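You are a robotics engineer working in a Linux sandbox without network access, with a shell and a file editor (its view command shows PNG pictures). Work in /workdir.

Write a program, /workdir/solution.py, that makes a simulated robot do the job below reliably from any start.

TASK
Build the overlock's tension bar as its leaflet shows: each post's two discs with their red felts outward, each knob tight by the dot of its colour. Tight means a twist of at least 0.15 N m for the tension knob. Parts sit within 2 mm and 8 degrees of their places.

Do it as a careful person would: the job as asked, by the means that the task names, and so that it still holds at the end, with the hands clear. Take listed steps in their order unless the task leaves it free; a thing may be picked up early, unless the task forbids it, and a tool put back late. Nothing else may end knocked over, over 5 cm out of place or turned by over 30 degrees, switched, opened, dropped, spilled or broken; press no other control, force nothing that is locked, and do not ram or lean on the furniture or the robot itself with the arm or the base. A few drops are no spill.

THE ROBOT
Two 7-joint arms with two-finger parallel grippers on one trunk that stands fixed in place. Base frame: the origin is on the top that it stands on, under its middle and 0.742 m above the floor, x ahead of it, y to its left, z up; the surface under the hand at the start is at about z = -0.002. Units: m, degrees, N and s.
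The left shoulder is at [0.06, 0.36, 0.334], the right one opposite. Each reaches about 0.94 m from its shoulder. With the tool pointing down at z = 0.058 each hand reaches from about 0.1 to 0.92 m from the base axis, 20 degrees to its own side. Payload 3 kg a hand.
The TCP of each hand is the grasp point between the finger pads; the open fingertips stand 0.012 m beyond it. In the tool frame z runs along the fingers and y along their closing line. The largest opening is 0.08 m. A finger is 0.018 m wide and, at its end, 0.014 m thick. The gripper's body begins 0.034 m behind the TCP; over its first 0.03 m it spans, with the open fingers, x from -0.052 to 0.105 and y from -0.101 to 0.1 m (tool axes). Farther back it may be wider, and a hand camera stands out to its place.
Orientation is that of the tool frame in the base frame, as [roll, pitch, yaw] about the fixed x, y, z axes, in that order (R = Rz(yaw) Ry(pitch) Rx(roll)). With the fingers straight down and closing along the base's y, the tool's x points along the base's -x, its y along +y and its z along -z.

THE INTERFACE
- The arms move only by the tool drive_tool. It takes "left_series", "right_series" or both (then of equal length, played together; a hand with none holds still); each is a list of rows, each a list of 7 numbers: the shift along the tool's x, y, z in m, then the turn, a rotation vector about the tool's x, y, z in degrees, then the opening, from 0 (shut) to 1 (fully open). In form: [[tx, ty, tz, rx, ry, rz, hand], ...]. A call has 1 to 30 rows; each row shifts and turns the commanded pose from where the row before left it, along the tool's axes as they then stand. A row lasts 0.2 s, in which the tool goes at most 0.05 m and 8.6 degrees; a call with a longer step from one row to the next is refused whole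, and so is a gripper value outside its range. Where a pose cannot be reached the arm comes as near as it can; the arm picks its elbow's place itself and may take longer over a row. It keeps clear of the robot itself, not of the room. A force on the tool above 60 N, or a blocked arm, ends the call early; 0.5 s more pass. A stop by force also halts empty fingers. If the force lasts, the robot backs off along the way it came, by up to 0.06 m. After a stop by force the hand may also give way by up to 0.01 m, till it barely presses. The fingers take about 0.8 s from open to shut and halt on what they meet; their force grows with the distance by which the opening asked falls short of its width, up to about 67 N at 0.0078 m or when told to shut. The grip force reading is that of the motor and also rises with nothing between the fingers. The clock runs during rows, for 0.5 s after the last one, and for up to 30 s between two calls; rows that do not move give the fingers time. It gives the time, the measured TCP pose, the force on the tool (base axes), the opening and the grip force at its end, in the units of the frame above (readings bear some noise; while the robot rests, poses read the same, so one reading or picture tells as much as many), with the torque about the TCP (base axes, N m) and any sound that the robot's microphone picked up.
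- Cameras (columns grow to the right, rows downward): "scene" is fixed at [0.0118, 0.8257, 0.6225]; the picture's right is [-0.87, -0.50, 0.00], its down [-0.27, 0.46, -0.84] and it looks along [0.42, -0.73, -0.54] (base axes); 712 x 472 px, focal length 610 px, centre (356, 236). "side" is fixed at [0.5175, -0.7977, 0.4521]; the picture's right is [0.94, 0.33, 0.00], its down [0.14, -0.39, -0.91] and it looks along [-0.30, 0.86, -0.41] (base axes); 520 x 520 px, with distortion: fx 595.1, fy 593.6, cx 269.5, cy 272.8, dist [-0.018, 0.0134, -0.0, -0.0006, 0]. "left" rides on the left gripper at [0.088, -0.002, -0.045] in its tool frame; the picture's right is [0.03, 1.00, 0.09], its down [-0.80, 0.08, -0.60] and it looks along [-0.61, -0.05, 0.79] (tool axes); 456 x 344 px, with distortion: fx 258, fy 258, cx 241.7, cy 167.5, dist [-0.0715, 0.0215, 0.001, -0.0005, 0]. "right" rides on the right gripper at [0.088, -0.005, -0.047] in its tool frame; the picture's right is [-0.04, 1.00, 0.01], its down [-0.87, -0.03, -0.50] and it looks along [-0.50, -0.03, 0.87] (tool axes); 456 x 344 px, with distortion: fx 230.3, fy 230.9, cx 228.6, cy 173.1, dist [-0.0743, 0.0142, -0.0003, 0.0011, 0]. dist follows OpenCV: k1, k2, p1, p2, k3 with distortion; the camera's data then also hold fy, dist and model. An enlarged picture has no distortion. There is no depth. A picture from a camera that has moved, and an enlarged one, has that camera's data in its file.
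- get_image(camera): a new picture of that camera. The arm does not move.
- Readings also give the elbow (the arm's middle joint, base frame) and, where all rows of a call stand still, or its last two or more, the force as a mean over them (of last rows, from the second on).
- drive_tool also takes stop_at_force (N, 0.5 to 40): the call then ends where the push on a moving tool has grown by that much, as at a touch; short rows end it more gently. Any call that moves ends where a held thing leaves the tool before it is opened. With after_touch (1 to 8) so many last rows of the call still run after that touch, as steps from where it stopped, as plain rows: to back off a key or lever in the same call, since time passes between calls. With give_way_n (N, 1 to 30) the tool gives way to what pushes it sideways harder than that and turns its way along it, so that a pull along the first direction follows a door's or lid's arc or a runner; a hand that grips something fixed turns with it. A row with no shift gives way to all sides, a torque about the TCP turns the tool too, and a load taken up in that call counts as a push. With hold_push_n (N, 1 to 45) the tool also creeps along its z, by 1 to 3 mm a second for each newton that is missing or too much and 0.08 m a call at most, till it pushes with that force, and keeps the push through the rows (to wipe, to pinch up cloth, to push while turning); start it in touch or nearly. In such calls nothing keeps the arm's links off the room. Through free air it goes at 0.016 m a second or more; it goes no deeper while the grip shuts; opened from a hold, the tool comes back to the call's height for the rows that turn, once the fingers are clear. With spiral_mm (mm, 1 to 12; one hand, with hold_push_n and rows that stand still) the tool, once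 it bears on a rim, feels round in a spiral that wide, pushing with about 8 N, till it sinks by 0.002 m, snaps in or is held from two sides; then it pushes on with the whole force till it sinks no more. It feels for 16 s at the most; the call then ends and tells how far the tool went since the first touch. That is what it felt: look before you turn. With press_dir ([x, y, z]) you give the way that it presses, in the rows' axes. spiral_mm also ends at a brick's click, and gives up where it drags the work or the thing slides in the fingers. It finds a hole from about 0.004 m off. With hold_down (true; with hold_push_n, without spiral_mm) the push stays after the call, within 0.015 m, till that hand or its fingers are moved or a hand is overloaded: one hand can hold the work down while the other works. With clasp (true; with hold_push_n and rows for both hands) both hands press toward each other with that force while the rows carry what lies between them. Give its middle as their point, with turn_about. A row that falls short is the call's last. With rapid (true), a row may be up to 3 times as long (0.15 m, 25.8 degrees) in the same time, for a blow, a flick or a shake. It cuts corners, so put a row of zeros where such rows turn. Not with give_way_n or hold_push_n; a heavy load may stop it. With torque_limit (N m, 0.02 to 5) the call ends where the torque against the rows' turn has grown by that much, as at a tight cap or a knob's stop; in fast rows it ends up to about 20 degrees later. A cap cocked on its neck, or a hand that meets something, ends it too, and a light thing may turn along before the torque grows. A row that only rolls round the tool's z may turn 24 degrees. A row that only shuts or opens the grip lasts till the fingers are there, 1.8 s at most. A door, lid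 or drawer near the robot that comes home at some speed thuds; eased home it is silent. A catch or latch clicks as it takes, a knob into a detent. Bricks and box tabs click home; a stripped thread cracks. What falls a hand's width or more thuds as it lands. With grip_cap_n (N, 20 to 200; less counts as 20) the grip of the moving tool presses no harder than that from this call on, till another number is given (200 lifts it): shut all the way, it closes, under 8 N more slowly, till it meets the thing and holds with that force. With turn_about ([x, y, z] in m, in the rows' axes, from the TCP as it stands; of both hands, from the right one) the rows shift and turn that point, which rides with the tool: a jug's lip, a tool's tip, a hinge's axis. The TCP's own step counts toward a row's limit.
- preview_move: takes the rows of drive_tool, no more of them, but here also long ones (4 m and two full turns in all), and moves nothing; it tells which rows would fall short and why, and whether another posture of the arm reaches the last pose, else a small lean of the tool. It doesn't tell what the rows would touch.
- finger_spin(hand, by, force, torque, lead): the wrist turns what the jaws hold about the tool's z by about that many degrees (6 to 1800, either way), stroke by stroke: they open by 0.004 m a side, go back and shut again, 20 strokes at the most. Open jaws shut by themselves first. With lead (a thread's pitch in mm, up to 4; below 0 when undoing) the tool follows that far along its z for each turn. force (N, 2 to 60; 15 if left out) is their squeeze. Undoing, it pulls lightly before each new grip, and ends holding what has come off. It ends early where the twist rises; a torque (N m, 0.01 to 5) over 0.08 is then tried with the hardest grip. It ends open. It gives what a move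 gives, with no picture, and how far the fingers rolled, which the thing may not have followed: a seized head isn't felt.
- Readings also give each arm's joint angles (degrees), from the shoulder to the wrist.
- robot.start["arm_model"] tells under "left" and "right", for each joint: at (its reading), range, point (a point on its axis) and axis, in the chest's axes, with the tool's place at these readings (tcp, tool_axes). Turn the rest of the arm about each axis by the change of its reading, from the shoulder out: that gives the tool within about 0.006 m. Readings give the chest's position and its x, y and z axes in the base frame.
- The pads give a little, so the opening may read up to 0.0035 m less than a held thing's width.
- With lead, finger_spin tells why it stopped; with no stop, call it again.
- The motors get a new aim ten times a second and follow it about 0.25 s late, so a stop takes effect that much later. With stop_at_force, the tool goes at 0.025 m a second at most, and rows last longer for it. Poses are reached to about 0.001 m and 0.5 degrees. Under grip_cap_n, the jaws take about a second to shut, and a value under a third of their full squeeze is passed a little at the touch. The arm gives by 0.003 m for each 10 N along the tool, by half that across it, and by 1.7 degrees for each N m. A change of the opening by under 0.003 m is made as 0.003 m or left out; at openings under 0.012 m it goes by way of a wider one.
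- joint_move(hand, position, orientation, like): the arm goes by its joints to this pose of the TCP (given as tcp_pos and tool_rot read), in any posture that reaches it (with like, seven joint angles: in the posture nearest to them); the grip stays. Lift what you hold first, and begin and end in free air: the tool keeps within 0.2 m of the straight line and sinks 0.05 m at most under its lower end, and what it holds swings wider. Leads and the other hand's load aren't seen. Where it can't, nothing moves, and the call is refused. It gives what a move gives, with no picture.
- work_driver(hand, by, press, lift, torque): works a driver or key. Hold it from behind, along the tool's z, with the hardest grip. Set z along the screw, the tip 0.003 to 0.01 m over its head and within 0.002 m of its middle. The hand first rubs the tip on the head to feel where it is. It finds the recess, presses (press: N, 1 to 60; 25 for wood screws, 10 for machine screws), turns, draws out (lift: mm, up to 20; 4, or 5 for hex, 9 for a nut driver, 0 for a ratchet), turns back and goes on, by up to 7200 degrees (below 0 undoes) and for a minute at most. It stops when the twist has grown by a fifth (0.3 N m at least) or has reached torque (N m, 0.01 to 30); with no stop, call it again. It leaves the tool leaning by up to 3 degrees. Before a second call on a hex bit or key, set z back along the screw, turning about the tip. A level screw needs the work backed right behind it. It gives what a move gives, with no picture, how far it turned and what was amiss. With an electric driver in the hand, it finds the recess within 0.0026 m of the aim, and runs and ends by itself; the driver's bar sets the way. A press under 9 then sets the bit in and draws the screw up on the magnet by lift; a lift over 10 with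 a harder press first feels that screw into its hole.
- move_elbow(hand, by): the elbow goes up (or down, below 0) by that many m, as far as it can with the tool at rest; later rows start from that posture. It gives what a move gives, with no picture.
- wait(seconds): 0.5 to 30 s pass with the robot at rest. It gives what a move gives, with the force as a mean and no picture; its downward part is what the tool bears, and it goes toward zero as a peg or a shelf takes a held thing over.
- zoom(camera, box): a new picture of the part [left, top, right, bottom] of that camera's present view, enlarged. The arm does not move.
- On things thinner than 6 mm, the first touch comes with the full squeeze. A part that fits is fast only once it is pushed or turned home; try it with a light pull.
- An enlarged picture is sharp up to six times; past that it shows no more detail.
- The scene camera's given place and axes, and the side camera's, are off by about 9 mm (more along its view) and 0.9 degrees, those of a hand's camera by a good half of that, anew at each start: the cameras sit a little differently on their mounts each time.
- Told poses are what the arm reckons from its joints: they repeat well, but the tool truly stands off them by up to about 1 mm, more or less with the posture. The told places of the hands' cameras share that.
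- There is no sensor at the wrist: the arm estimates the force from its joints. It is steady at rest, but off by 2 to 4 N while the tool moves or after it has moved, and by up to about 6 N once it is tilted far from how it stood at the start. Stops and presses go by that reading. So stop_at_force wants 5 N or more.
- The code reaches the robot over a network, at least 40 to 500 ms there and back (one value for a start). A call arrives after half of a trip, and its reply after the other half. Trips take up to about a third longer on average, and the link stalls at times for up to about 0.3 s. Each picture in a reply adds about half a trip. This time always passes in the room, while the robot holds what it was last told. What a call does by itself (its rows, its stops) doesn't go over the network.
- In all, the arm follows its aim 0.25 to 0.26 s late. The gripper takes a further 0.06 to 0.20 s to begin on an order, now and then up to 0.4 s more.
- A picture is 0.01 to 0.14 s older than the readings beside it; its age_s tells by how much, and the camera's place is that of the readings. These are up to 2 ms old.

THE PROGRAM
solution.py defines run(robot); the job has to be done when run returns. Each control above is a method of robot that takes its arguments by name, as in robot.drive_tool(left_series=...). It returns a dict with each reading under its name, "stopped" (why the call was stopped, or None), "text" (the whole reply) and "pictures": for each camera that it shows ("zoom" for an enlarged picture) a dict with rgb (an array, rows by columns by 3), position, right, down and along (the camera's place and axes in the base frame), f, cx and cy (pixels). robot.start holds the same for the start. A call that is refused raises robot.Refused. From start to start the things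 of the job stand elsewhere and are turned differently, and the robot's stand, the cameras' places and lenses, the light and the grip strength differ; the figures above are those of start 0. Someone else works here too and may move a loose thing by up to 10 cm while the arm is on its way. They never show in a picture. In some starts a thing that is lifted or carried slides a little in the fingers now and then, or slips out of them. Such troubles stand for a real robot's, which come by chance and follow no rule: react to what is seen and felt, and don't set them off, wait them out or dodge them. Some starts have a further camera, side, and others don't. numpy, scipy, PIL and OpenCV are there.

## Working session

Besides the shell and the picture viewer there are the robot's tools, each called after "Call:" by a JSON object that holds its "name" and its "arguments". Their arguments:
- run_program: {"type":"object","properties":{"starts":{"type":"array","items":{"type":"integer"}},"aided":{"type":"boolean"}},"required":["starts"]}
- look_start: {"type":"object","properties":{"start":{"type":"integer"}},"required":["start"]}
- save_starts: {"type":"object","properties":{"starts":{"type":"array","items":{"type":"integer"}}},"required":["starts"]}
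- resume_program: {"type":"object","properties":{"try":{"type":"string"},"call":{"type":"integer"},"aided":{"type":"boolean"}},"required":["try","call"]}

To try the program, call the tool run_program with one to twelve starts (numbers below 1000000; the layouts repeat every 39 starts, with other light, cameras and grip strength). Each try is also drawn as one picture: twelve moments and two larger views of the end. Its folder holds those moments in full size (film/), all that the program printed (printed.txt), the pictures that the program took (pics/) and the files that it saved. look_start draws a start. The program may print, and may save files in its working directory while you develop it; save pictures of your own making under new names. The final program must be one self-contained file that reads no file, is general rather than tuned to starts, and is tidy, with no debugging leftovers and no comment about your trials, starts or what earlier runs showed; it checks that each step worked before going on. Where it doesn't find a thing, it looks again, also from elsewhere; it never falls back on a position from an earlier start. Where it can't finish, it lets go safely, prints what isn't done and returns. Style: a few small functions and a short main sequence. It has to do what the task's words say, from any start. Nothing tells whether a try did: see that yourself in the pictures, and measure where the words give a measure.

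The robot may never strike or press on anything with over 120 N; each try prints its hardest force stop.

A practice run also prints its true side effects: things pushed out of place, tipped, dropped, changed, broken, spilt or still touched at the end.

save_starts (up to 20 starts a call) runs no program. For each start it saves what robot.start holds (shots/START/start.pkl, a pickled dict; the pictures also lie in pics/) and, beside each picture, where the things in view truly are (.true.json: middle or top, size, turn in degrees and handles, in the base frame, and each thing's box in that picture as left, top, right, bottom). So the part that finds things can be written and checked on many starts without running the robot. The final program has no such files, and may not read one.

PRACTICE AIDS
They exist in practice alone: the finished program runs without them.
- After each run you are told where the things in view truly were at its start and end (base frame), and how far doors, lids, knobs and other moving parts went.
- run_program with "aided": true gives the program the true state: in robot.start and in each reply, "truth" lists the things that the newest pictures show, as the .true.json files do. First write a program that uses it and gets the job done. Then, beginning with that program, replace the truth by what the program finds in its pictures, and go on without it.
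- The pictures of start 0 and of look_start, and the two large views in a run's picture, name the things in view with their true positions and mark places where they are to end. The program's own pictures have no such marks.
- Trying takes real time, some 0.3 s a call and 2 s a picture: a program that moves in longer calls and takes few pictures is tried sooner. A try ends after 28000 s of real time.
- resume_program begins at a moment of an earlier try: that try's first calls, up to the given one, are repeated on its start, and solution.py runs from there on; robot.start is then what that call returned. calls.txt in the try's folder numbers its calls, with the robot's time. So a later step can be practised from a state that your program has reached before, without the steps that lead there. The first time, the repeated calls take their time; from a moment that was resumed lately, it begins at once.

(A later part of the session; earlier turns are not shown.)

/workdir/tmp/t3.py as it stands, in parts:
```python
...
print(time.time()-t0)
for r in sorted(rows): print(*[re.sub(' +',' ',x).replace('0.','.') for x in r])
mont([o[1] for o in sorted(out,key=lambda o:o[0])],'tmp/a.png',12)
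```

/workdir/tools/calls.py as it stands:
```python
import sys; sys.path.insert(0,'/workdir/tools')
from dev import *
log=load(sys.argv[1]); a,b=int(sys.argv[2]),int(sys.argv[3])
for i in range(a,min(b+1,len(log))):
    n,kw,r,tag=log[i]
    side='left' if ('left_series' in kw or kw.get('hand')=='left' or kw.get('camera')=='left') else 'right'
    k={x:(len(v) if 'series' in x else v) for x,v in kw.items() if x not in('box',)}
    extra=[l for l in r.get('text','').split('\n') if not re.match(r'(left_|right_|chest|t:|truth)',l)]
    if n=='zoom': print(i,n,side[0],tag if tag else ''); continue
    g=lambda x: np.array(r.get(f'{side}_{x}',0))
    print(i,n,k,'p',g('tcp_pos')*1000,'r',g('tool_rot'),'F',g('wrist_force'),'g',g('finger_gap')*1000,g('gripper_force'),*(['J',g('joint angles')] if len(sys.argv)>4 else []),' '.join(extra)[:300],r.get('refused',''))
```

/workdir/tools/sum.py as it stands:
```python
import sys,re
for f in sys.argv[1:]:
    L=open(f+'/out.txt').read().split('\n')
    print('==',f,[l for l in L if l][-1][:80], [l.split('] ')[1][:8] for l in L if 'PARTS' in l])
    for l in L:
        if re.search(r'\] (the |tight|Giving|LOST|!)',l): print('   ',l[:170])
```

Call:
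{"name": "run_program", "arguments": {"starts": [0,1,2,3,4,5,6,7,8,9], "aided": true}}

```text
start 0: the program ran to its end; ended at 1543 s after 736 calls; force stops 0; side effects: none; picture: runs/028_start0/film.png
truly, at the start (base frame, m): tension bar middle [0.214, 0.026, 0.028], turned 81.0 degrees; tension disc middle [0.351, -0.134, 0.017], turned -83.0 degrees; tension disc middle [0.439, -0.117, 0.017], turned 107.0 degrees; needle spring middle [0.391, 0.36, 0.014], turned -153.0 degrees; tension disc middle [0.449, -0.168, 0.017], turned -70.0 degrees; tension disc middle [0.361, -0.185, 0.017], turned 99.0 degrees; needle spring middle [0.234, 0.327, 0.014], turned 43.0 degrees; tension disc middle [0.371, -0.237, 0.017], turned -80.0 degrees; tension disc middle [0.46, -0.219, 0.017], turned -91.0 degrees; looper spring middle [0.227, 0.255, 0.014], turned -56.0 degrees; tension disc middle [0.469, -0.27, 0.017], turned 97.0 degrees; tension disc middle [0.381, -0.287, 0.017], turned -86.0 degrees; looper spring middle [0.455, -0.312, 0.006], turned 19.0 degrees; tension knob middle [0.34, 0.347, 0.015], turned -105.0 degrees; tension knob middle [0.356, 0.299, 0.015], turned 167.0 degrees; tension knob middle [0.282, 0.378, 0.015], turned 3.0 degrees
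truly, at the end (base frame, m): tension bar middle [0.211, 0.027, 0.028], turned 80.0 degrees; tension disc middle [0.193, -0.063, 0.029], turned -168.0 degrees; tension disc middle [0.203, -0.002, 0.033], turned 37.0 degrees; needle spring middle [0.203, -0.002, 0.043], turned 32.0 degrees; tension disc middle [0.214, 0.059, 0.029], turned 57.0 degrees; tension disc middle [0.192, -0.064, 0.033], turned 13.0 degrees; needle spring middle [0.192, -0.063, 0.043], turned 60.0 degrees; tension disc middle [0.203, -0.002, 0.029], turned -167.0 degrees; tension disc middle [0.214, 0.058, 0.033], turned 34.0 degrees; looper spring middle [0.224, 0.119, 0.043], turned -7.0 degrees; tension disc middle [0.225, 0.119, 0.029], turned -138.0 degrees; tension disc middle [0.225, 0.119, 0.033], turned -142.0 degrees; looper spring middle [0.214, 0.058, 0.043], turned -16.0 degrees; tension knob middle [0.192, -0.064, 0.061], turned 8.0 degrees; tension knob middle [0.203, -0.003, 0.061], turned -36.0 degrees; tension knob middle [0.214, 0.058, 0.061], turned 100.0 degrees
real 2283 s [736 1543s] DONE

start 1: the program ran to its end; ended at 1449 s after 688 calls; force stops 0; side effects: none; picture: runs/028_start1/film.png
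truly, at the start (base frame, m): tension bar middle [0.357, 0.027, 0.025], turned 19.0 degrees; tension disc middle [0.366, -0.109, 0.014], turned 96.0 degrees; tension disc middle [0.454, -0.086, 0.014], turned -69.0 degrees; needle spring middle [0.373, 0.476, 0.011], turned 123.0 degrees; tension disc middle [0.468, -0.137, 0.014], turned 79.0 degrees; tension disc middle [0.38, -0.159, 0.014], turned 97.0 degrees; needle spring middle [0.263, 0.34, 0.011], turned 11.0 degrees; tension disc middle [0.393, -0.21, 0.014], turned -78.0 degrees; tension disc middle [0.481, -0.187, 0.014], turned 88.0 degrees; looper spring middle [0.238, 0.312, 0.011], turned 134.0 degrees; tension disc middle [0.493, -0.237, 0.014], turned -60.0 degrees; tension disc middle [0.406, -0.259, 0.014], turned -85.0 degrees; looper spring middle [0.373, -0.315, 0.003], turned 39.0 degrees; tension knob middle [0.317, 0.403, 0.013], turned -24.0 degrees; tension knob middle [0.428, -0.082, 0.013], turned 36.0 degrees; tension knob middle [0.413, 0.309, 0.013], turned 106.0 degrees
truly, at the end (base frame, m): tension bar middle [0.357, 0.031, 0.025], turned 16.0 degrees; tension disc middle [0.267, 0.008, 0.027], turned 113.0 degrees; tension disc middle [0.327, 0.025, 0.031], turned 39.0 degrees; needle spring middle [0.327, 0.025, 0.041], turned 49.0 degrees; tension disc middle [0.326, 0.025, 0.027], turned 110.0 degrees; tension disc middle [0.267, 0.008, 0.031], turned 129.0 degrees; needle spring middle [0.266, 0.008, 0.041], turned -62.0 degrees; tension disc middle [0.386, 0.042, 0.027], turned -49.0 degrees; tension disc middle [0.386, 0.043, 0.031], turned 96.0 degrees; looper spring middle [0.386, 0.042, 0.041], turned -91.0 degrees; tension disc middle [0.446, 0.059, 0.027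], turned -13.0 degrees; tension disc middle [0.446, 0.059, 0.031], turned -40.0 degrees; looper spring middle [0.446, 0.059, 0.041], turned 129.0 degrees; tension knob middle [0.267, 0.008, 0.058], turned 176.0 degrees; tension knob middle [0.326, 0.025, 0.058], turned 148.0 degrees; tension knob middle [0.386, 0.042, 0.058], turned 125.0 degrees
real 2198 s [688 1448s] DONE

start 2: the program ran to its end; ended at 1564 s after 714 calls; force stops 0; side effects: none; picture: runs/028_start2/film.png
truly, at the start (base frame, m): tension bar middle [0.264, 0.065, 0.024], turned -10.0 degrees; tension disc middle [0.347, -0.141, 0.013], turned -69.0 degrees; tension disc middle [0.432, -0.114, 0.013], turned -78.0 degrees; needle spring middle [0.3, 0.398, 0.01], turned 50.0 degrees; tension disc middle [0.449, -0.163, 0.013], turned 121.0 degrees; tension disc middle [0.363, -0.191, 0.013], turned -68.0 degrees; needle spring middle [0.249, 0.416, 0.01], turned -152.0 degrees; tension disc middle [0.379, -0.24, 0.013], turned 113.0 degrees; tension disc middle [0.465, -0.212, 0.013], turned -71.0 degrees; looper spring middle [0.238, 0.262, 0.01], turned 171.0 degrees; tension disc middle [0.481, -0.262, 0.013], turned 103.0 degrees; tension disc middle [0.396, -0.29, 0.013], turned 128.0 degrees; looper spring middle [0.198, 0.292, 0.01], turned -159.0 degrees; tension knob middle [0.251, 0.369, 0.011], turned -5.0 degrees; tension knob middle [0.294, 0.453, 0.011], turned -43.0 degrees; tension knob middle [0.468, -0.286, 0.011], turned 119.0 degrees
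truly, at the end (base frame, m): tension bar middle [0.262, 0.065, 0.024], turned -10.0 degrees; tension disc middle [0.171, 0.084, 0.026], turned -67.0 degrees; tension disc middle [0.171, 0.084, 0.03], turned -77.0 degrees; needle spring middle [0.171, 0.084, 0.04], turned 38.0 degrees; tension disc middle [0.232, 0.073, 0.026], turned 126.0 degrees; tension disc middle [0.232, 0.073, 0.03], turned -64.0 degrees; needle spring middle [0.232, 0.073, 0.04], turned -118.0 degrees; tension disc middle [0.293, 0.062, 0.026], turned 148.0 degrees; tension disc middle [0.293, 0.062, 0.03], turned -81.0 degrees; looper spring middle [0.293, 0.063, 0.04], turned 102.0 degrees; tension disc middle [0.354, 0.052, 0.026], turned 138.0 degrees; tension disc middle [0.354, 0.052, 0.03], turned -167.0 degrees; looper spring middle [0.354, 0.052, 0.04], turned 130.0 degrees; tension knob middle [0.171, 0.083, 0.057], turned -27.0 degrees; tension knob middle [0.232, 0.073, 0.057], turned 131.0 degrees; tension knob middle [0.293, 0.062, 0.057], turned -135.0 degrees
real 2380 s [714 1564s] DONE

start 3: the program ran to its end; ended at 774 s after 618 calls; force stops 0; side effects: none; picture: runs/028_start3/film.png
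truly, at the start (base frame, m): tension bar middle [0.25, 0.09, 0.028], turned 6.0 degrees; tension disc middle [0.352, -0.217, 0.016], turned -91.0 degrees; tension disc middle [0.442, -0.222, 0.016], turned -83.0 degrees; needle spring middle [0.226, 0.269, 0.013], turned -43.0 degrees; tension disc middle [0.439, -0.274, 0.016], turned -99.0 degrees; tension disc middle [0.349, -0.269, 0.016], turned -101.0 degrees; needle spring middle [0.347, 0.314, 0.013], turned -96.0 degrees; tension disc middle [0.346, -0.321, 0.016], turned 85.0 degrees; tension disc middle [0.436, -0.326, 0.016], turned -109.0 degrees; looper spring middle [0.372, 0.178, 0.013], turned -53.0 degrees; tension disc middle [0.433, -0.377, 0.016], turned 89.0 degrees; tension disc middle [0.343, -0.373, 0.016], turned 107.0 degrees; looper spring middle [0.3, -0.418, 0.005], turned 57.0 degrees; tension knob middle [0.409, 0.23, 0.015], turned 148.0 degrees; tension knob middle [0.348, 0.223, 0.015], turned 23.0 degrees; tension knob middle [0.292, 0.281, 0.015], turned 51.0 degrees
truly, at the end (base frame, m): tension bar middle [0.25, 0.09, 0.028], turned 6.0 degrees; tension disc middle [0.158, 0.083, 0.029], turned -69.0 degrees; tension disc middle [0.219, 0.089, 0.033], turned -31.0 degrees; needle spring middle [0.157, 0.083, 0.043], turned -127.0 degrees; tension disc middle [0.218, 0.09, 0.029], turned -62.0 degrees; tension disc middle [0.157, 0.082, 0.033], turned 161.0 degrees; needle spring middle [0.218, 0.089, 0.043], turned -106.0 degrees; tension disc middle [0.281, 0.097, 0.029], turned -28.0 degrees; tension disc middle [0.281, 0.096, 0.033], turned -62.0 degrees; looper spring middle [0.28, 0.097, 0.043], turned -61.0 degrees; tension disc middle [0.342, 0.103, 0.029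], turned 141.0 degrees; tension disc middle [0.342, 0.103, 0.033], turned 8.0 degrees; looper spring middle [0.3, -0.418, 0.005], turned 57.0 degrees; tension knob middle [0.409, 0.23, 0.015], turned 148.0 degrees; tension knob middle [0.348, 0.223, 0.015], turned 23.0 degrees; tension knob middle [0.292, 0.281, 0.015], turned 51.0 degrees
real 670 s [618 774s] FAILED

start 4: the program ran to its end; ended at 1592 s after 656 calls; force stops 0; side effects: none; picture: runs/028_start4/film.png
truly, at the start (base frame, m): tension bar middle [0.274, 0.033, 0.025], turned -73.0 degrees; tension disc middle [0.376, -0.135, 0.013], turned 78.0 degrees; tension disc middle [0.463, -0.116, 0.013], turned -76.0 degrees; needle spring middle [0.24, 0.23, 0.01], turned 114.0 degrees; tension disc middle [0.475, -0.166, 0.013], turned -95.0 degrees; tension disc middle [0.387, -0.185, 0.013], turned 93.0 degrees; needle spring middle [0.291, 0.297, 0.01], turned -88.0 degrees; tension disc middle [0.399, -0.236, 0.013], turned 106.0 degrees; tension disc middle [0.486, -0.217, 0.013], turned 90.0 degrees; looper spring middle [0.261, 0.339, 0.01], turned -128.0 degrees; tension disc middle [0.498, -0.267, 0.013], turned -85.0 degrees; tension disc middle [0.41, -0.287, 0.013], turned -61.0 degrees; looper spring middle [0.437, -0.321, 0.002], turned -4.0 degrees; tension knob middle [0.31, 0.403, 0.012], turned 13.0 degrees; tension knob middle [0.402, 0.247, 0.012], turned -120.0 degrees; tension knob middle [0.329, 0.241, 0.012], turned 120.0 degrees
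truly, at the end (base frame, m): tension bar middle [0.272, 0.034, 0.025], turned -74.0 degrees; tension disc middle [0.249, 0.124, 0.026], turned 19.0 degrees; tension disc middle [0.25, 0.124, 0.03], turned 44.0 degrees; needle spring middle [0.249, 0.124, 0.04], turned -170.0 degrees; tension disc middle [0.267, 0.065, 0.026], turned 40.0 degrees; tension disc middle [0.266, 0.065, 0.03], turned -143.0 degrees; needle spring middle [0.267, 0.064, 0.04], turned -10.0 degrees; tension disc middle [0.284, 0.005, 0.026], turned -118.0 degrees; tension disc middle [0.283, 0.005, 0.03], turned 45.0 degrees; looper spring middle [0.283, 0.005, 0.04], turned 83.0 degrees; tension disc middle [0.301, -0.054, 0.026], turned 50.0 degrees; tension disc middle [0.301, -0.054, 0.03], turned -120.0 degrees; looper spring middle [0.301, -0.055, 0.04], turned -32.0 degrees; tension knob middle [0.249, 0.124, 0.057], turned 180.0 degrees; tension knob middle [0.267, 0.064, 0.057], turned -175.0 degrees; tension knob middle [0.284, 0.005, 0.057], turned 127.0 degrees
real 2470 s [656 1592s] DONE

start 5: the program ran to its end; ended at 1500 s after 707 calls; force stops 0; side effects: none; picture: runs/028_start5/film.png
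truly, at the start (base frame, m): tension bar middle [0.332, 0.037, 0.021], turned -103.0 degrees; tension disc middle [0.252, 0.414, 0.009], turned -72.0 degrees; tension disc middle [0.334, 0.453, 0.009], turned -64.0 degrees; needle spring middle [0.518, -0.069, -0.002], turned -149.0 degrees; tension disc middle [0.356, 0.406, 0.009], turned -81.0 degrees; tension disc middle [0.275, 0.367, 0.009], turned -71.0 degrees; needle spring middle [0.474, -0.283, 0.006], turned 101.0 degrees; tension disc middle [0.297, 0.32, 0.009], turned -73.0 degrees; tension disc middle [0.378, 0.358, 0.009], turned 110.0 degrees; looper spring middle [0.343, -0.3, 0.006], turned 76.0 degrees; tension disc middle [0.401, 0.312, 0.009], turned -70.0 degrees; tension disc middle [0.319, 0.273, 0.009], turned 133.0 degrees; looper spring middle [0.433, -0.146, 0.006], turned -114.0 degrees; tension knob middle [0.515, -0.201, 0.008], turned 3.0 degrees; tension knob middle [0.404, -0.197, 0.008], turned 178.0 degrees; tension knob middle [0.444, -0.228, 0.008], turned 63.0 degrees
truly, at the end (base frame, m): tension bar middle [0.327, 0.037, 0.021], turned -104.0 degrees; tension disc middle [0.308, -0.053, 0.022], turned -71.0 degrees; tension disc middle [0.308, -0.053, 0.026], turned 99.0 degrees; needle spring middle [0.352, 0.126, 0.036], turned 15.0 degrees; tension disc middle [0.322, 0.006, 0.022], turned 9.0 degrees; tension disc middle [0.322, 0.006, 0.026], turned -54.0 degrees; needle spring middle [0.337, 0.067, 0.036], turned -157.0 degrees; tension disc middle [0.337, 0.067, 0.022], turned -42.0 degrees; tension disc middle [0.337, 0.066, 0.026], turned 143.0 degrees; looper spring middle [0.308, -0.053, 0.036], turned 32.0 degrees; tension disc middle [0.352, 0.127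, 0.022], turned -9.0 degrees; tension disc middle [0.352, 0.127, 0.026], turned -179.0 degrees; looper spring middle [0.322, 0.007, 0.036], turned -24.0 degrees; tension knob middle [0.352, 0.127, 0.054], turned -120.0 degrees; tension knob middle [0.337, 0.067, 0.054], turned -12.0 degrees; tension knob middle [0.322, 0.007, 0.054], turned -97.0 degrees
real 2346 s [707 1500s] DONE

start 6: the program ran to its end; ended at 1470 s after 657 calls; force stops 0; side effects: none; picture: runs/028_start6/film.png
truly, at the start (base frame, m): tension bar middle [0.259, -0.081, 0.025], turned -178.0 degrees; tension disc middle [0.38, 0.34, 0.014], turned -111.0 degrees; tension disc middle [0.468, 0.323, 0.014], turned 77.0 degrees; needle spring middle [0.229, -0.217, 0.011], turned 175.0 degrees; tension disc middle [0.459, 0.273, 0.014], turned 86.0 degrees; tension disc middle [0.37, 0.289, 0.014], turned 86.0 degrees; needle spring middle [0.271, -0.395, 0.003], turned -17.0 degrees; tension disc middle [0.361, 0.238, 0.014], turned 76.0 degrees; tension disc middle [0.45, 0.222, 0.014], turned -113.0 degrees; looper spring middle [0.28, -0.276, 0.011], turned 66.0 degrees; tension disc middle [0.441, 0.171, 0.014], turned 58.0 degrees; tension disc middle [0.352, 0.187, 0.014], turned -84.0 degrees; looper spring middle [0.273, -0.316, 0.011], turned 5.0 degrees; tension knob middle [0.34, -0.379, 0.012], turned 136.0 degrees; tension knob middle [0.369, -0.299, 0.012], turned 10.0 degrees; tension knob middle [0.319, -0.204, 0.012], turned 57.0 degrees
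truly, at the end (base frame, m): tension bar middle [0.258, -0.07, 0.025], turned -180.0 degrees; tension disc middle [0.165, -0.074, 0.027], turned -157.0 degrees; tension disc middle [0.164, -0.074, 0.031], turned 31.0 degrees; needle spring middle [0.351, -0.072, 0.041], turned -156.0 degrees; tension disc middle [0.227, -0.073, 0.027], turned 67.0 degrees; tension disc middle [0.227, -0.073, 0.031], turned 57.0 degrees; needle spring middle [0.288, -0.072, 0.041], turned -115.0 degrees; tension disc middle [0.288, -0.073, 0.027], turned 29.0 degrees; tension disc middle [0.288, -0.073, 0.031], turned -144.0 degrees; looper spring middle [0.227, -0.073, 0.041], turned 112.0 degrees; tension disc middle [0.35, -0.072, 0.027], turned 42.0 degrees; tension disc middle [0.351, -0.073, 0.031], turned -100.0 degrees; looper spring middle [0.164, -0.074, 0.041], turned 50.0 degrees; tension knob middle [0.351, -0.072, 0.058], turned 169.0 degrees; tension knob middle [0.289, -0.073, 0.058], turned -170.0 degrees; tension knob middle [0.227, -0.073, 0.058], turned 165.0 degrees
real 2297 s [657 1470s] DONE

start 7: the program ran to its end; ended at 173 s after 250 calls; force stops 0; side effects: none; picture: runs/028_start7/film.png
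truly, at the start (base frame, m): tension bar middle [0.249, 0.087, 0.024], turned -83.0 degrees; tension disc middle [0.236, 0.466, 0.013], turned 62.0 degrees; tension disc middle [0.324, 0.444, 0.013], turned 83.0 degrees; needle spring middle [0.302, -0.179, 0.01], turned -63.0 degrees; tension disc middle [0.311, 0.394, 0.013], turned 98.0 degrees; tension disc middle [0.223, 0.416, 0.013], turned -123.0 degrees; needle spring middle [0.317, -0.088, 0.002], turned -90.0 degrees; tension disc middle [0.21, 0.366, 0.013], turned 65.0 degrees; tension disc middle [0.297, 0.343, 0.013], turned 86.0 degrees; looper spring middle [0.272, -0.103, 0.002], turned -107.0 degrees; tension disc middle [0.283, 0.293, 0.013], turned 67.0 degrees; tension disc middle [0.196, 0.316, 0.013], turned -108.0 degrees; looper spring middle [0.405, -0.149, 0.01], turned 27.0 degrees; tension knob middle [0.445, -0.123, 0.011], turned -54.0 degrees; tension knob middle [0.345, -0.146, 0.011], turned 3.0 degrees; tension knob middle [0.452, -0.286, 0.011], turned -138.0 degrees
truly, at the end (base frame, m): tension bar middle [0.249, 0.087, 0.024], turned -83.0 degrees; tension disc middle [0.236, 0.466, 0.013], turned 62.0 degrees; tension disc middle [0.324, 0.444, 0.013], turned 83.0 degrees; needle spring middle [0.302, -0.179, 0.01], turned -63.0 degrees; tension disc middle [0.31, 0.393, 0.013], turned 98.0 degrees; tension disc middle [0.223, 0.416, 0.013], turned -123.0 degrees; needle spring middle [0.317, -0.088, 0.002], turned -90.0 degrees; tension disc middle [0.209, 0.366, 0.013], turned 65.0 degrees; tension disc middle [0.297, 0.343, 0.013], turned 86.0 degrees; looper spring middle [0.272, -0.103, 0.002], turned -107.0 degrees; tension disc middle [0.24, 0.179, 0.026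], turned 132.0 degrees; tension disc middle [0.196, 0.316, 0.013], turned -109.0 degrees; looper spring middle [0.405, -0.149, 0.01], turned 27.0 degrees; tension knob middle [0.445, -0.123, 0.011], turned -54.0 degrees; tension knob middle [0.345, -0.146, 0.011], turned 3.0 degrees; tension knob middle [0.452, -0.286, 0.011], turned -138.0 degrees
real 150 s [250 173s] FAILED

start 8: the program ran to its end; ended at 500 s after 391 calls; force stops 0; side effects: none; picture: runs/028_start8/film.png
truly, at the start (base frame, m): tension bar middle [0.211, 0.11, 0.027], turned -82.0 degrees; tension disc middle [0.216, 0.483, 0.015], turned 68.0 degrees; tension disc middle [0.303, 0.465, 0.015], turned -105.0 degrees; needle spring middle [0.264, -0.286, 0.012], turned -75.0 degrees; tension disc middle [0.293, 0.414, 0.015], turned 83.0 degrees; tension disc middle [0.205, 0.432, 0.015], turned 94.0 degrees; needle spring middle [0.361, -0.248, 0.012], turned 161.0 degrees; tension disc middle [0.194, 0.381, 0.015], turned -110.0 degrees; tension disc middle [0.282, 0.363, 0.015], turned 83.0 degrees; looper spring middle [0.263, -0.204, 0.012], turned 105.0 degrees; tension disc middle [0.271, 0.311, 0.015], turned -128.0 degrees; tension disc middle [0.183, 0.33, 0.015], turned 69.0 degrees; looper spring middle [0.258, -0.143, 0.012], turned 63.0 degrees; tension knob middle [0.435, -0.24, 0.014], turned 141.0 degrees; tension knob middle [0.441, -0.097, 0.006], turned -89.0 degrees; tension knob middle [0.424, -0.284, 0.014], turned 87.0 degrees
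truly, at the end (base frame, m): tension bar middle [0.211, 0.11, 0.027], turned -82.0 degrees; tension disc middle [0.218, 0.079, 0.028], turned 45.0 degrees; tension disc middle [0.303, 0.464, 0.015], turned -105.0 degrees; needle spring middle [0.264, -0.286, 0.012], turned -75.0 degrees; tension disc middle [0.21, 0.141, 0.028], turned 138.0 degrees; tension disc middle [0.205, 0.432, 0.015], turned 94.0 degrees; needle spring middle [0.361, -0.248, 0.012], turned 161.0 degrees; tension disc middle [0.194, 0.381, 0.015], turned -110.0 degrees; tension disc middle [0.282, 0.362, 0.015], turned 83.0 degrees; looper spring middle [0.263, -0.204, 0.012], turned 105.0 degrees; tension disc middle [0.202, 0.203, 0.028], turned -90.0 degrees; tension disc middle [0.183, 0.33, 0.015], turned 69.0 degrees; looper spring middle [0.258, -0.143, 0.012], turned 63.0 degrees; tension knob middle [0.435, -0.24, 0.014], turned 141.0 degrees; tension knob middle [0.441, -0.097, 0.006], turned -89.0 degrees; tension knob middle [0.424, -0.284, 0.014], turned 87.0 degrees
real 398 s [391 500s] FAILED

start 9: the program ran to its end; ended at 1334 s after 671 calls; force stops 0; side effects: none; picture: runs/028_start9/film.png
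truly, at the start (base frame, m): tension bar middle [0.266, 0.019, 0.024], turned -26.0 degrees; tension disc middle [0.292, 0.362, 0.013], turned 102.0 degrees; tension disc middle [0.382, 0.367, 0.013], turned -67.0 degrees; needle spring middle [0.493, -0.298, 0.01], turned -23.0 degrees; tension disc middle [0.385, 0.316, 0.013], turned 107.0 degrees; tension disc middle [0.296, 0.31, 0.013], turned -61.0 degrees; needle spring middle [0.35, -0.19, 0.01], turned 29.0 degrees; tension disc middle [0.299, 0.257, 0.013], turned -80.0 degrees; tension disc middle [0.389, 0.264, 0.013], turned 107.0 degrees; looper spring middle [0.407, -0.17, 0.01], turned 35.0 degrees; tension disc middle [0.392, 0.212, 0.013], turned 93.0 degrees; tension disc middle [0.303, 0.206, 0.013], turned -99.0 degrees; looper spring middle [0.333, -0.259, 0.01], turned 165.0 degrees; tension knob middle [0.449, -0.17, 0.011], turned -34.0 degrees; tension knob middle [0.452, -0.304, 0.011], turned 145.0 degrees; tension knob middle [0.479, -0.221, 0.011], turned -42.0 degrees
truly, at the end (base frame, m): tension bar middle [0.265, 0.019, 0.024], turned -25.0 degrees; tension disc middle [0.351, -0.017, 0.026], turned 47.0 degrees; tension disc middle [0.351, -0.017, 0.03], turned -152.0 degrees; needle spring middle [0.239, 0.035, 0.04], turned 11.0 degrees; tension disc middle [0.295, 0.01, 0.026], turned 23.0 degrees; tension disc middle [0.295, 0.009, 0.03], turned -117.0 degrees; needle spring middle [0.182, 0.061, 0.04], turned 19.0 degrees; tension disc middle [0.182, 0.06, 0.026], turned -137.0 degrees; tension disc middle [0.239, 0.035, 0.03], turned 21.0 degrees; looper spring middle [0.295, 0.009, 0.04], turned 55.0 degrees; tension disc middle [0.239, 0.035, 0.026], turned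 24.0 degrees; tension disc middle [0.182, 0.061, 0.03], turned -134.0 degrees; looper spring middle [0.351, -0.017, 0.04], turned -161.0 degrees; tension knob middle [0.182, 0.061, 0.057], turned 48.0 degrees; tension knob middle [0.238, 0.035, 0.057], turned -119.0 degrees; tension knob middle [0.295, 0.009, 0.057], turned 83.0 degrees
real 2101 s [671 1334s] DONE
```

```bash
cd /workdir && python3 tools/sum.py runs/028*
```

```text
== runs/028_start0 [736 1543s] DONE ['PARTS 16']
    [334 384s] the felt-up disc on the blue post: it does not go over the post
    [432 527s] the white spring on the green post: the right arm stopped: stopped in row 4 (right hand): the held thing left the tool; the commanded pose is now the measured 
== runs/028_start1 [688 1448s] DONE ['PARTS 16']
    [458 543s] the white spring on the blue post: it is no longer where it was
== runs/028_start2 [714 1564s] DONE ['PARTS 16']
    [291 352s] the felt-up disc on the green post: it is no longer where it was
    [365 456s] the felt-up disc on the blue post: it is no longer where it was
== runs/028_start3 [618 774s] FAILED ['PARTS 16']
    [453 530s] the white spring on the blue post: it is no longer where it was
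    [477 562s] the white spring on the blue post: it is no longer where it was
    [500 596s] the white spring on the blue post: it is no longer where it was
    [523 629s] the white spring on the blue post: it is no longer where it was
    [546 663s] the white spring on the blue post: it is no longer where it was
    [569 696s] the white spring on the blue post: it is no longer where it was
    [592 731s] the white spring on the blue post: it is no longer where it was
    [615 764s] the white spring on the blue post: it is no longer where it was
    [617 772s] Giving up: the white spring on the blue post failed again and again. Not done: the white spring on the blue post, the yellow knob on the yellow post, tightenin
== runs/028_start4 [656 1592s] DONE ['PARTS 16']
== runs/028_start5 [707 1500s] DONE ['PARTS 16']
    [410 522s] the black spring on the red post: it is no longer where it was
    [486 626s] the white spring on the blue post: it is no longer where it was
== runs/028_start6 [657 1470s] DONE ['PARTS 16']
== runs/028_start7 [250 173s] FAILED ['PARTS 16']
    [154 136s] the dome-up disc on the red post: no hand can get there
    [167 140s] the dome-up disc on the red post: no hand can get there
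    [180 143s] the dome-up disc on the red post: no hand can get there
    [193 146s] the dome-up disc on the red post: no hand can get there
    [206 150s] the dome-up disc on the red post: no hand can get there
    [219 153s] the dome-up disc on the red post: no hand can get there
    [232 156s] the dome-up disc on the red post: no hand can get there
    [245 160s] the dome-up disc on the red post: no hand can get there
    [247 163s] Giving up: the dome-up disc on the red post failed again and again. Not done: the dome-up disc on the red post, the dome-up disc on the green post, the dome-up
== runs/028_start8 [391 500s] FAILED ['PARTS 15']
    [358 462s] the dome-up disc on the blue post: no hand can get there
    [362 466s] the dome-up disc on the blue post: no hand can get there
    [366 469s] the dome-up disc on the blue post: no hand can get there
    [370 472s] the dome-up disc on the blue post: no hand can get there
    [374 476s] the dome-up disc on the blue post: no hand can get there
    [378 479s] the dome-up disc on the blue post: no hand can get there
    [382 482s] the dome-up disc on the blue post: no hand can get there
    [386 486s] the dome-up disc on the blue post: no hand can get there
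    [388 489s] Giving up: the dome-up disc on the blue post failed again and again. Not done: the dome-up disc on the blue post, the felt-up disc on the yellow post, the felt
== runs/028_start9 [671 1334s] DONE ['PARTS 16']
    [444 487s] the white spring on the blue post: it is no longer where it was
```

```bash
cd /workdir && python3 tools/sum.py runs/028_start9 | cut -c1-100; sed -i "s/.replace('0.','.')//" tools/stats.py; grep -n "^\[4[2-5][0-9] " runs/028_start0/out.txt | grep -v "creep\|settle" | cut -c1-200 | head -40; echo; grep "^\[4[5-7][0-9] " runs/028_start3/out.txt | grep -v "creep\|settle" | cut -c1-200 | head -40
```

```text
== runs/028_start9 [671 1334s] DONE ['PARTS 16']
    [444 487s] the white spring on the blue post: it is no longer where it was
277:[421 508s]   option right cost 0.7 (best 0.7) reach 0.64 lean 0 room 8.3 [  0.6367  74.7424   0.0302 150.    ]
278:[424 516s]    seen white spring [226.76 254.25  14.76] ax [ 0.5 -0.2] 0.92
279:[426 518s]    seen white spring [227.   254.55  14.29] ax [ 0.5 -0.3] 0.94
280:[426 518s]    part [226.31 254.67  13.63] ax [0.7 0.1] TRUE looper spring 0 [-0.7 -0.3 -0.4]
283:[429 523s]    gap 15.8 [ 65.9  42.8   9.  105.1 -11.5  33.  -67.6]
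284:[431 525s]   option right cost 0.3 (best 0.3) reach 0.44 lean 1 room 14.2 [  0.4457  69.5787   0.055  171.0663]
285:[432 527s]    stop: stopped in row 4 (right hand): the held thing left the tool; the commanded pose is now the measured one [226.3 189.5 115.6] [ 60.4  23.8  12.7 122.2  -9.6  34.8 -77. ]
286:[432 527s] the white spring on the green post: the right arm stopped: stopped in row 4 (right hand): the held thing left the tool; the commanded pose is now the measured one
287:[434 529s] MOUNT white spring 2
288:[435 529s]   option right cost 0.0 (best 0.0) reach 0.39 lean 0 room 38.7 [ 0.3945  6.6619  0.0236 45.    ]
289:[437 535s]    seen white spring [ 453.8  -312.54    7.51] ax [-0.2 -0.3] 0.93
290:[439 537s]    seen white spring [ 453.7  -312.58    6.63] ax [-0.3 -0.5] 0.95
291:[439 537s]    part [ 454.5  -311.79    5.49] ax [-0.1 -0.3] TRUE looper spring 0 [-0.5  0.2 -0.5]
294:[442 542s]    gap 15.8 [ 18.8  21.7  -6.7 152.3  23.7   6.8 -56.1]
295:[444 544s]   option right cost 0.6 (best 0.6) reach 0.45 lean 0 room 14.5 [ 0.4458 69.5663  0.0556  6.0638]
296:[449 548s]    bar [-0.3493 -1.2109 -0.2699] [210.31  26.2   19.46] ax [-0.   0.1] yaw 81.0 0.81
297:[449 548s]    null
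298:[450 548s]    on post black spring [-4.    0.92 21.56] ax [ 0.6 -0. ] 0.33
299:[451 548s]    held [ 0.58 -0.06 11.66] ax [0.3 0.3] 0.87 on bar [32.29  0.13 64.84] ax [0.2 0.2]
305:[458 558s]    held [ 0.61 -0.1  11.65] ax [0.3 0.5] 0.86 on bar [30.45 -0.05 43.36] ax [0.3 0.3]
306:[459 560s]    down [ 0.1  -0.33  0.82]

[450 530s]     spot yellow knob [ 471.78 -389.49   11.54] ax [ 0.2 -1.8] 0.27 TRUE none
[451 530s]     spot yellow knob [ 430.69 -377.37    5.97] ax [ 0.2 -0. ] 0.26 TRUE none
[452 530s]     spot dome-up disc [ 175.3  -569.34   10.19] ax [0.3 0.2] 0.21 TRUE none
[453 530s]     spot dome-up disc [ 111.71 -569.52    2.35] ax [-2.9 -1. ] 0.24 TRUE none
[453 530s] the white spring on the blue post: it is no longer where it was
[455 538s] MOUNT white spring 3
[457 546s]    swung right [  73.4   10.8  -38.1  146.9 -161.1  -25.9  -23.6]
[458 546s]   option right cost 3.0 (best 3.0) reach 0.25 lean 0 room 53.3 [  0.247  -13.7577   0.0245 225.    ]
[461 550s]    seen black spring [ 300.7  -417.67    6.44] ax [-0. -0.] 0.85
[463 558s]    swung right [ 39.9 -25.    0.2 167.9   0.1  37.2 -44.8]
[466 562s]     spot white spring [ 300.13 -418.96   13.19] ax [0.  0.5] 0.76 TRUE looper spring 0 [ 0.1 -1.   8.2]
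[467 562s]     spot dome-up disc [ 440.9  -269.15   12.06] ax [ 0.5 -0.6] 0.22 TRUE none
[468 562s]     spot black spring [ 348.97 -322.03    5.89] ax [-2.6  0.2] 0.31 TRUE none
[469 562s]     spot black spring [ 350.81 -272.54   10.73] ax [-1.9 -0. ] 0.24 TRUE none
[470 562s]     spot yellow knob [ 432.79 -326.52    5.22] ax [ 1. -0.] 0.24 TRUE none
[471 562s]     spot yellow knob [ 472.11 -389.72   11.59] ax [ 0.  -1.8] 0.26 TRUE none
[472 562s]     spot dome-up disc [ 132.14 -528.84   10.41] ax [-0.7 -0.7] 0.23 TRUE none
[473 562s]     spot yellow knob [ 431.11 -377.76    5.62] ax [ 0.5 -0.3] 0.25 TRUE none
[474 562s]     spot black spring [ 346.55 -372.03    6.42] ax [-5.1 -2.8] 0.33 TRUE none
[475 562s]     spot yellow knob [ 113.82 -563.38    6.94] ax [-0.7 -0.6] 0.23 TRUE none
[476 562s]     spot dome-up disc [ 169.95 -567.63    7.95] ax [-1.1 -0.7] 0.21 TRUE none
[477 562s]     spot dome-up disc [ 429.06 -563.38   10.33] ax [-0.  -0.1] 0.22 TRUE none
[477 562s] the white spring on the blue post: it is no longer where it was
[479 571s] MOUNT white spring 3
```

View /workdir/runs/028_start0/film.png

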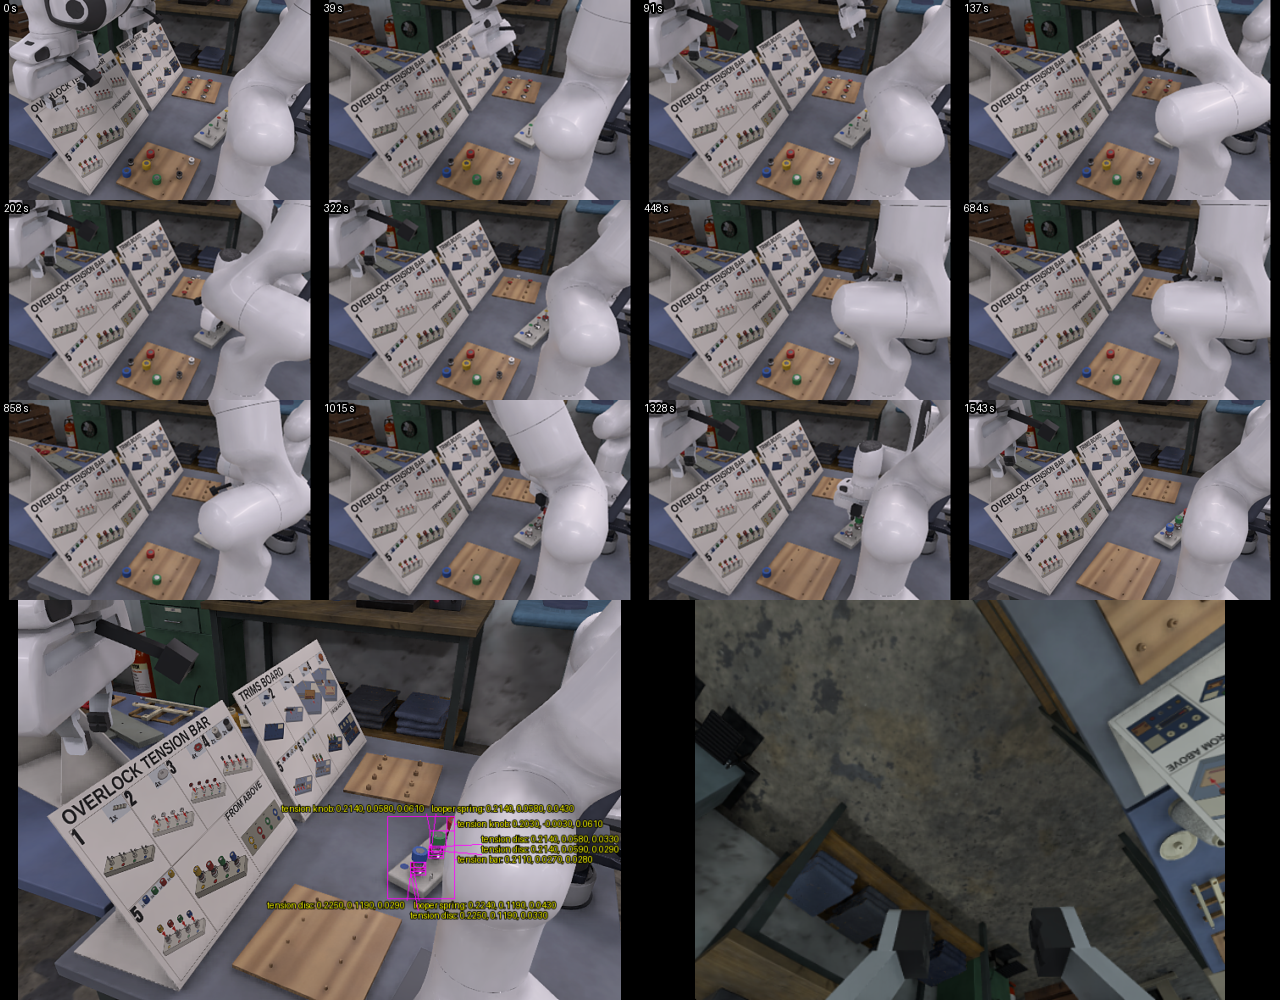

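```bash
cd /workdir && grep "^\[\(4[6-9]\|5[0-3]\)[0-9] " runs/028_start0/out.txt | grep -v "creep\|settle\|TRUE none" | cut -c1-160 | head -12; python3 tools/calls.py runs/028_start0 432 434 | cut -c1-420; echo; for s in 1 2 5 9; do grep -B12 "no longer where" runs/028_start$s/out.txt >/dev/null; grep "seen" runs/028_start$s/out.txt | awk '$NF<0.7' | cut -c1-120; done; echo; python3 tools/calls.py runs/028_start7 140 154 | cut -c1-330 | head -8; python3 tools/calls.py runs/028_start8 354 358 j | cut -c1-400; grep "option" runs/028_start8/out.txt | head -8
```

```text
[462 563s]    on post white spring [-0.18  0.5  24.77] ax [-0.   0.2] 0.80
[462 563s] MOUNT white spring 3
[466 574s]     spot red knob [221.1  121.41   8.91] ax [-0.7  0.2] 0.65 TRUE tension disc 0 [ -4.9   3.4 -21.1]
[467 574s]     spot red knob [201.01  -7.8   15.85] ax [-0.4  0.2] 0.62 TRUE tension disc 0 [ -5.   -3.8 -14.2]
[468 574s]     spot white spring [216.18  57.19  46.61] ax [-0.1 -0.1] 0.80 TRUE looper spring 0 [0.2 0.2 2.6]
[474 584s]     spot red knob [201.4   -0.35  14.75] ax [-0.2 -0.5] 0.67 TRUE tension disc 0 [ -4.6   3.7 -15.2]
[475 584s]     spot red knob [189.29 -65.94  11.41] ax [1.9 0.2] 0.62 TRUE tension disc 0 [ -7.7  -0.9 -18.6]
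[484 595s]     spot white spring [229.89 256.98  18.37] ax [0.2 0. ] 0.83 TRUE looper spring 0 [-0.1 -0.   4.4]
[485 595s]     spot red knob [355.92 299.11   9.62] ax [0.4 0.8] 0.89 TRUE tension knob 0 [-0.1  0.1 -5.4]
[489 600s]   option right cost 0.8 (best 0.8) reach 0.64 lean 0 room 9.0 [  0.6396  74.6064   0.0299 150.    ]
[492 610s]    seen white spring [229.31 256.69  15.23] ax [ 0.5 -0.2] 0.92
[494 611s]    seen white spring [229.51 256.94  14.33] ax [ 0.5 -0.3] 0.94
432 drive_tool {'right_series': 9} p [226.3 189.5 115.6] r [-179.8   -0.4  -23.1] F [0.3 4.  0.7] g 0.0 51.4 right joints allow a turn about the tool's z of: [220.0, -160.0] stopped in row 4 (right hand): the held thing left the tool; the commanded pose is now the measured one 
433 drive_tool {'right_series': 2} p [226.3 189.4 115.5] r [-179.9   -0.4  -23.2] F [ 0.4  3.2 -0.2] g 8.0 0.0 right joints allow a turn about the tool's z of: [220.0, -160.0] 
434 drive_tool {'right_series': 2} p [226.3 189.4 115.5] r [-179.9   -0.4  -23.2] F [ 0.5  3.2 -0.2] g 8.0 0.0 right joints allow a turn about the tool's z of: [220.0, -160.0] 

[197 240s]    seen dome-up disc [ 481.94 -260.9    12.45] ax [-0.6  1.7] 0.64
[279 348s]    seen felt-up disc [ 465.56 -210.9    12.48] ax [0.  0.1] 0.55
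[353 451s]    seen felt-up disc [ 397.15 -289.24   12.54] ax [-0.1  0.2] 0.56
[339 433s]    seen felt-up disc [332.95 454.43   7.77] ax [ 0.3 -0.6] 0.67
[400 518s]    seen black spring [ 470.95 -285.22   -2.08] ax [ 2. -2.] 0.16

140 zoom r 
141 drive_tool {'right_series': 30} p [ 421.9 -552.9  419.7] r [179.8  -0.2 152.1] F [ 0.9 -0.7 -1.9] g 35.0 0.0 right joints allow a turn about the tool's z of: [180.0, -210.0] 
142 drive_tool {'left_series': 17} p [312.2 148.5 190.2] r [-179.9    0.   139.7] F [ 0.9 -0.9 -0.8] g 80.10000000000001 0.1 left joints allow a turn about the tool's z of: [250.0, -160.0] 
143 joint_move {'hand': 'left', 'position': [0.26854993465247645, 0.17263244243861192, 0.1134815713927085], 'orientation': [178.41934229050784, -0.1051274403757331, -42.37311570858321], 'like': [75.0, 11.0, -40.0, 147.0, -160.0, -26.0, -25.0]} p [268.6 173.3 113.9] r [178.4  -0.3 -42.5] F [ 0.1 -1.4  0.2] g 80.10000000000001 0.1
144 preview_move {'left_series': 15} p 0 r 0 F 0 g 0 0 left hand would fall short: row 8, 9 (row 8: joint 5, 6 at its end (1 is at the shoulder); short by 0.027 m and 7.0 degrees; another posture of the arm reaches the last pose) 
145 preview_move {'left_series': 16} p 0 r 0 F 0 g 0 0 left hand would fall short: row 8 (row 8: joint 5, 6 at its end (1 is at the shoulder); short by 0.018 m and 4.0 degrees; another posture of the arm reaches the last pose) 
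146 preview_move {'left_series': 16} p 0 r 0 F 0 g 0 0 left hand would fall short: row 8 (row 8: joint 5, 6 at its end (1 is at the shoulder); short by 0.009 m and 3.0 degrees; another posture of the arm reaches the last pose) 
147 preview_move {'left_series': 16} p 0 r 0 F 0 g 0 0 left hand would fall short: row 5, 6, 7, 8, 9, 10, 11 (row 5: joint 5, 6 at its end (1 is at the shoulder); short by 0.027 m and 10.0 degrees; another posture of the arm reaches the last pose) 
354 zoom l 
355 drive_tool {'left_series': 8} p [313.2 147.2 189.9] r [179.9   0.  158.3] F [0.8 3.5 1. ] g 79.8 0.0 J [ 37.4 -23.8   3.1 167.3   1.9  36.6  17.1] left joints allow a turn about the tool's z of: [270.0, -140.0] 
356 joint_move {'hand': 'left', 'position': [0.2686767652660436, 0.1726851815570477, 0.11328637055036594], 'orientation': [178.42269106677432, -0.09979387255659228, -42.40437378475432], 'like': [75.0, 11.0, -40.0, 147.0, -160.0, -26.0, -25.0]} p [269.3 172.8 113.7] r [178.4  -0.1 -42.5] F [ 1.2 -0.1  0.5] g 79.8 0.1 J [  71.3   10.6  -35.8  146.7 -162.1  -25.9  -22.7]  
357 preview_move {'left_series': 17} p 0 r 0 F 0 g 0 0 J 0 left hand would fall short: row 5, 6, 7, 8, 9, 10 (row 5: joint 5, 6 at its end (1 is at the shoulder); short by 0.018 m and 5.0 degrees; another posture of the arm reaches the last pose) 
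358 preview_move {'left_series': 17} p 0 r 0 F 0 g 0 0 J 0 left hand would fall short: row 5, 6, 7, 8, 9, 10 (row 5: joint 5, 6 at its end (1 is at the shoulder); short by 0.009 m and 3.0 degrees; another posture of the arm reaches the last pose) 
[116 136s]   option right cost 1.5 (best 1.5) reach 0.70 lean 0 room 8.8 [  0.7042  72.5284   0.0181 135.    ]
[125 159s]   option right cost 6.5 (best 6.5) reach 0.58 lean 1 room 0.7 [  0.5801  75.8279   0.0321 172.5019]
[143 180s]   option right cost 5.4 (best 5.4) reach 0.76 lean 20 room 7.9 [  0.8073  73.1499   0.0215 120.    ]
[152 195s]   option right cost 4.3 (best 4.3) reach 0.54 lean 20 room 1.5 [  0.5233  73.1902   0.0344 172.5328]
[176 240s]   option left cost 4.4 (best 4.4) reach 0.20 lean 0 room 12.9 [   0.1987   38.4332    0.0185 -150.    ]
[190 266s]   option left cost 3.6 (best 3.6) reach 0.32 lean 0 room 2.2 [   0.3214  -60.6792    0.0335 -172.4832]
```

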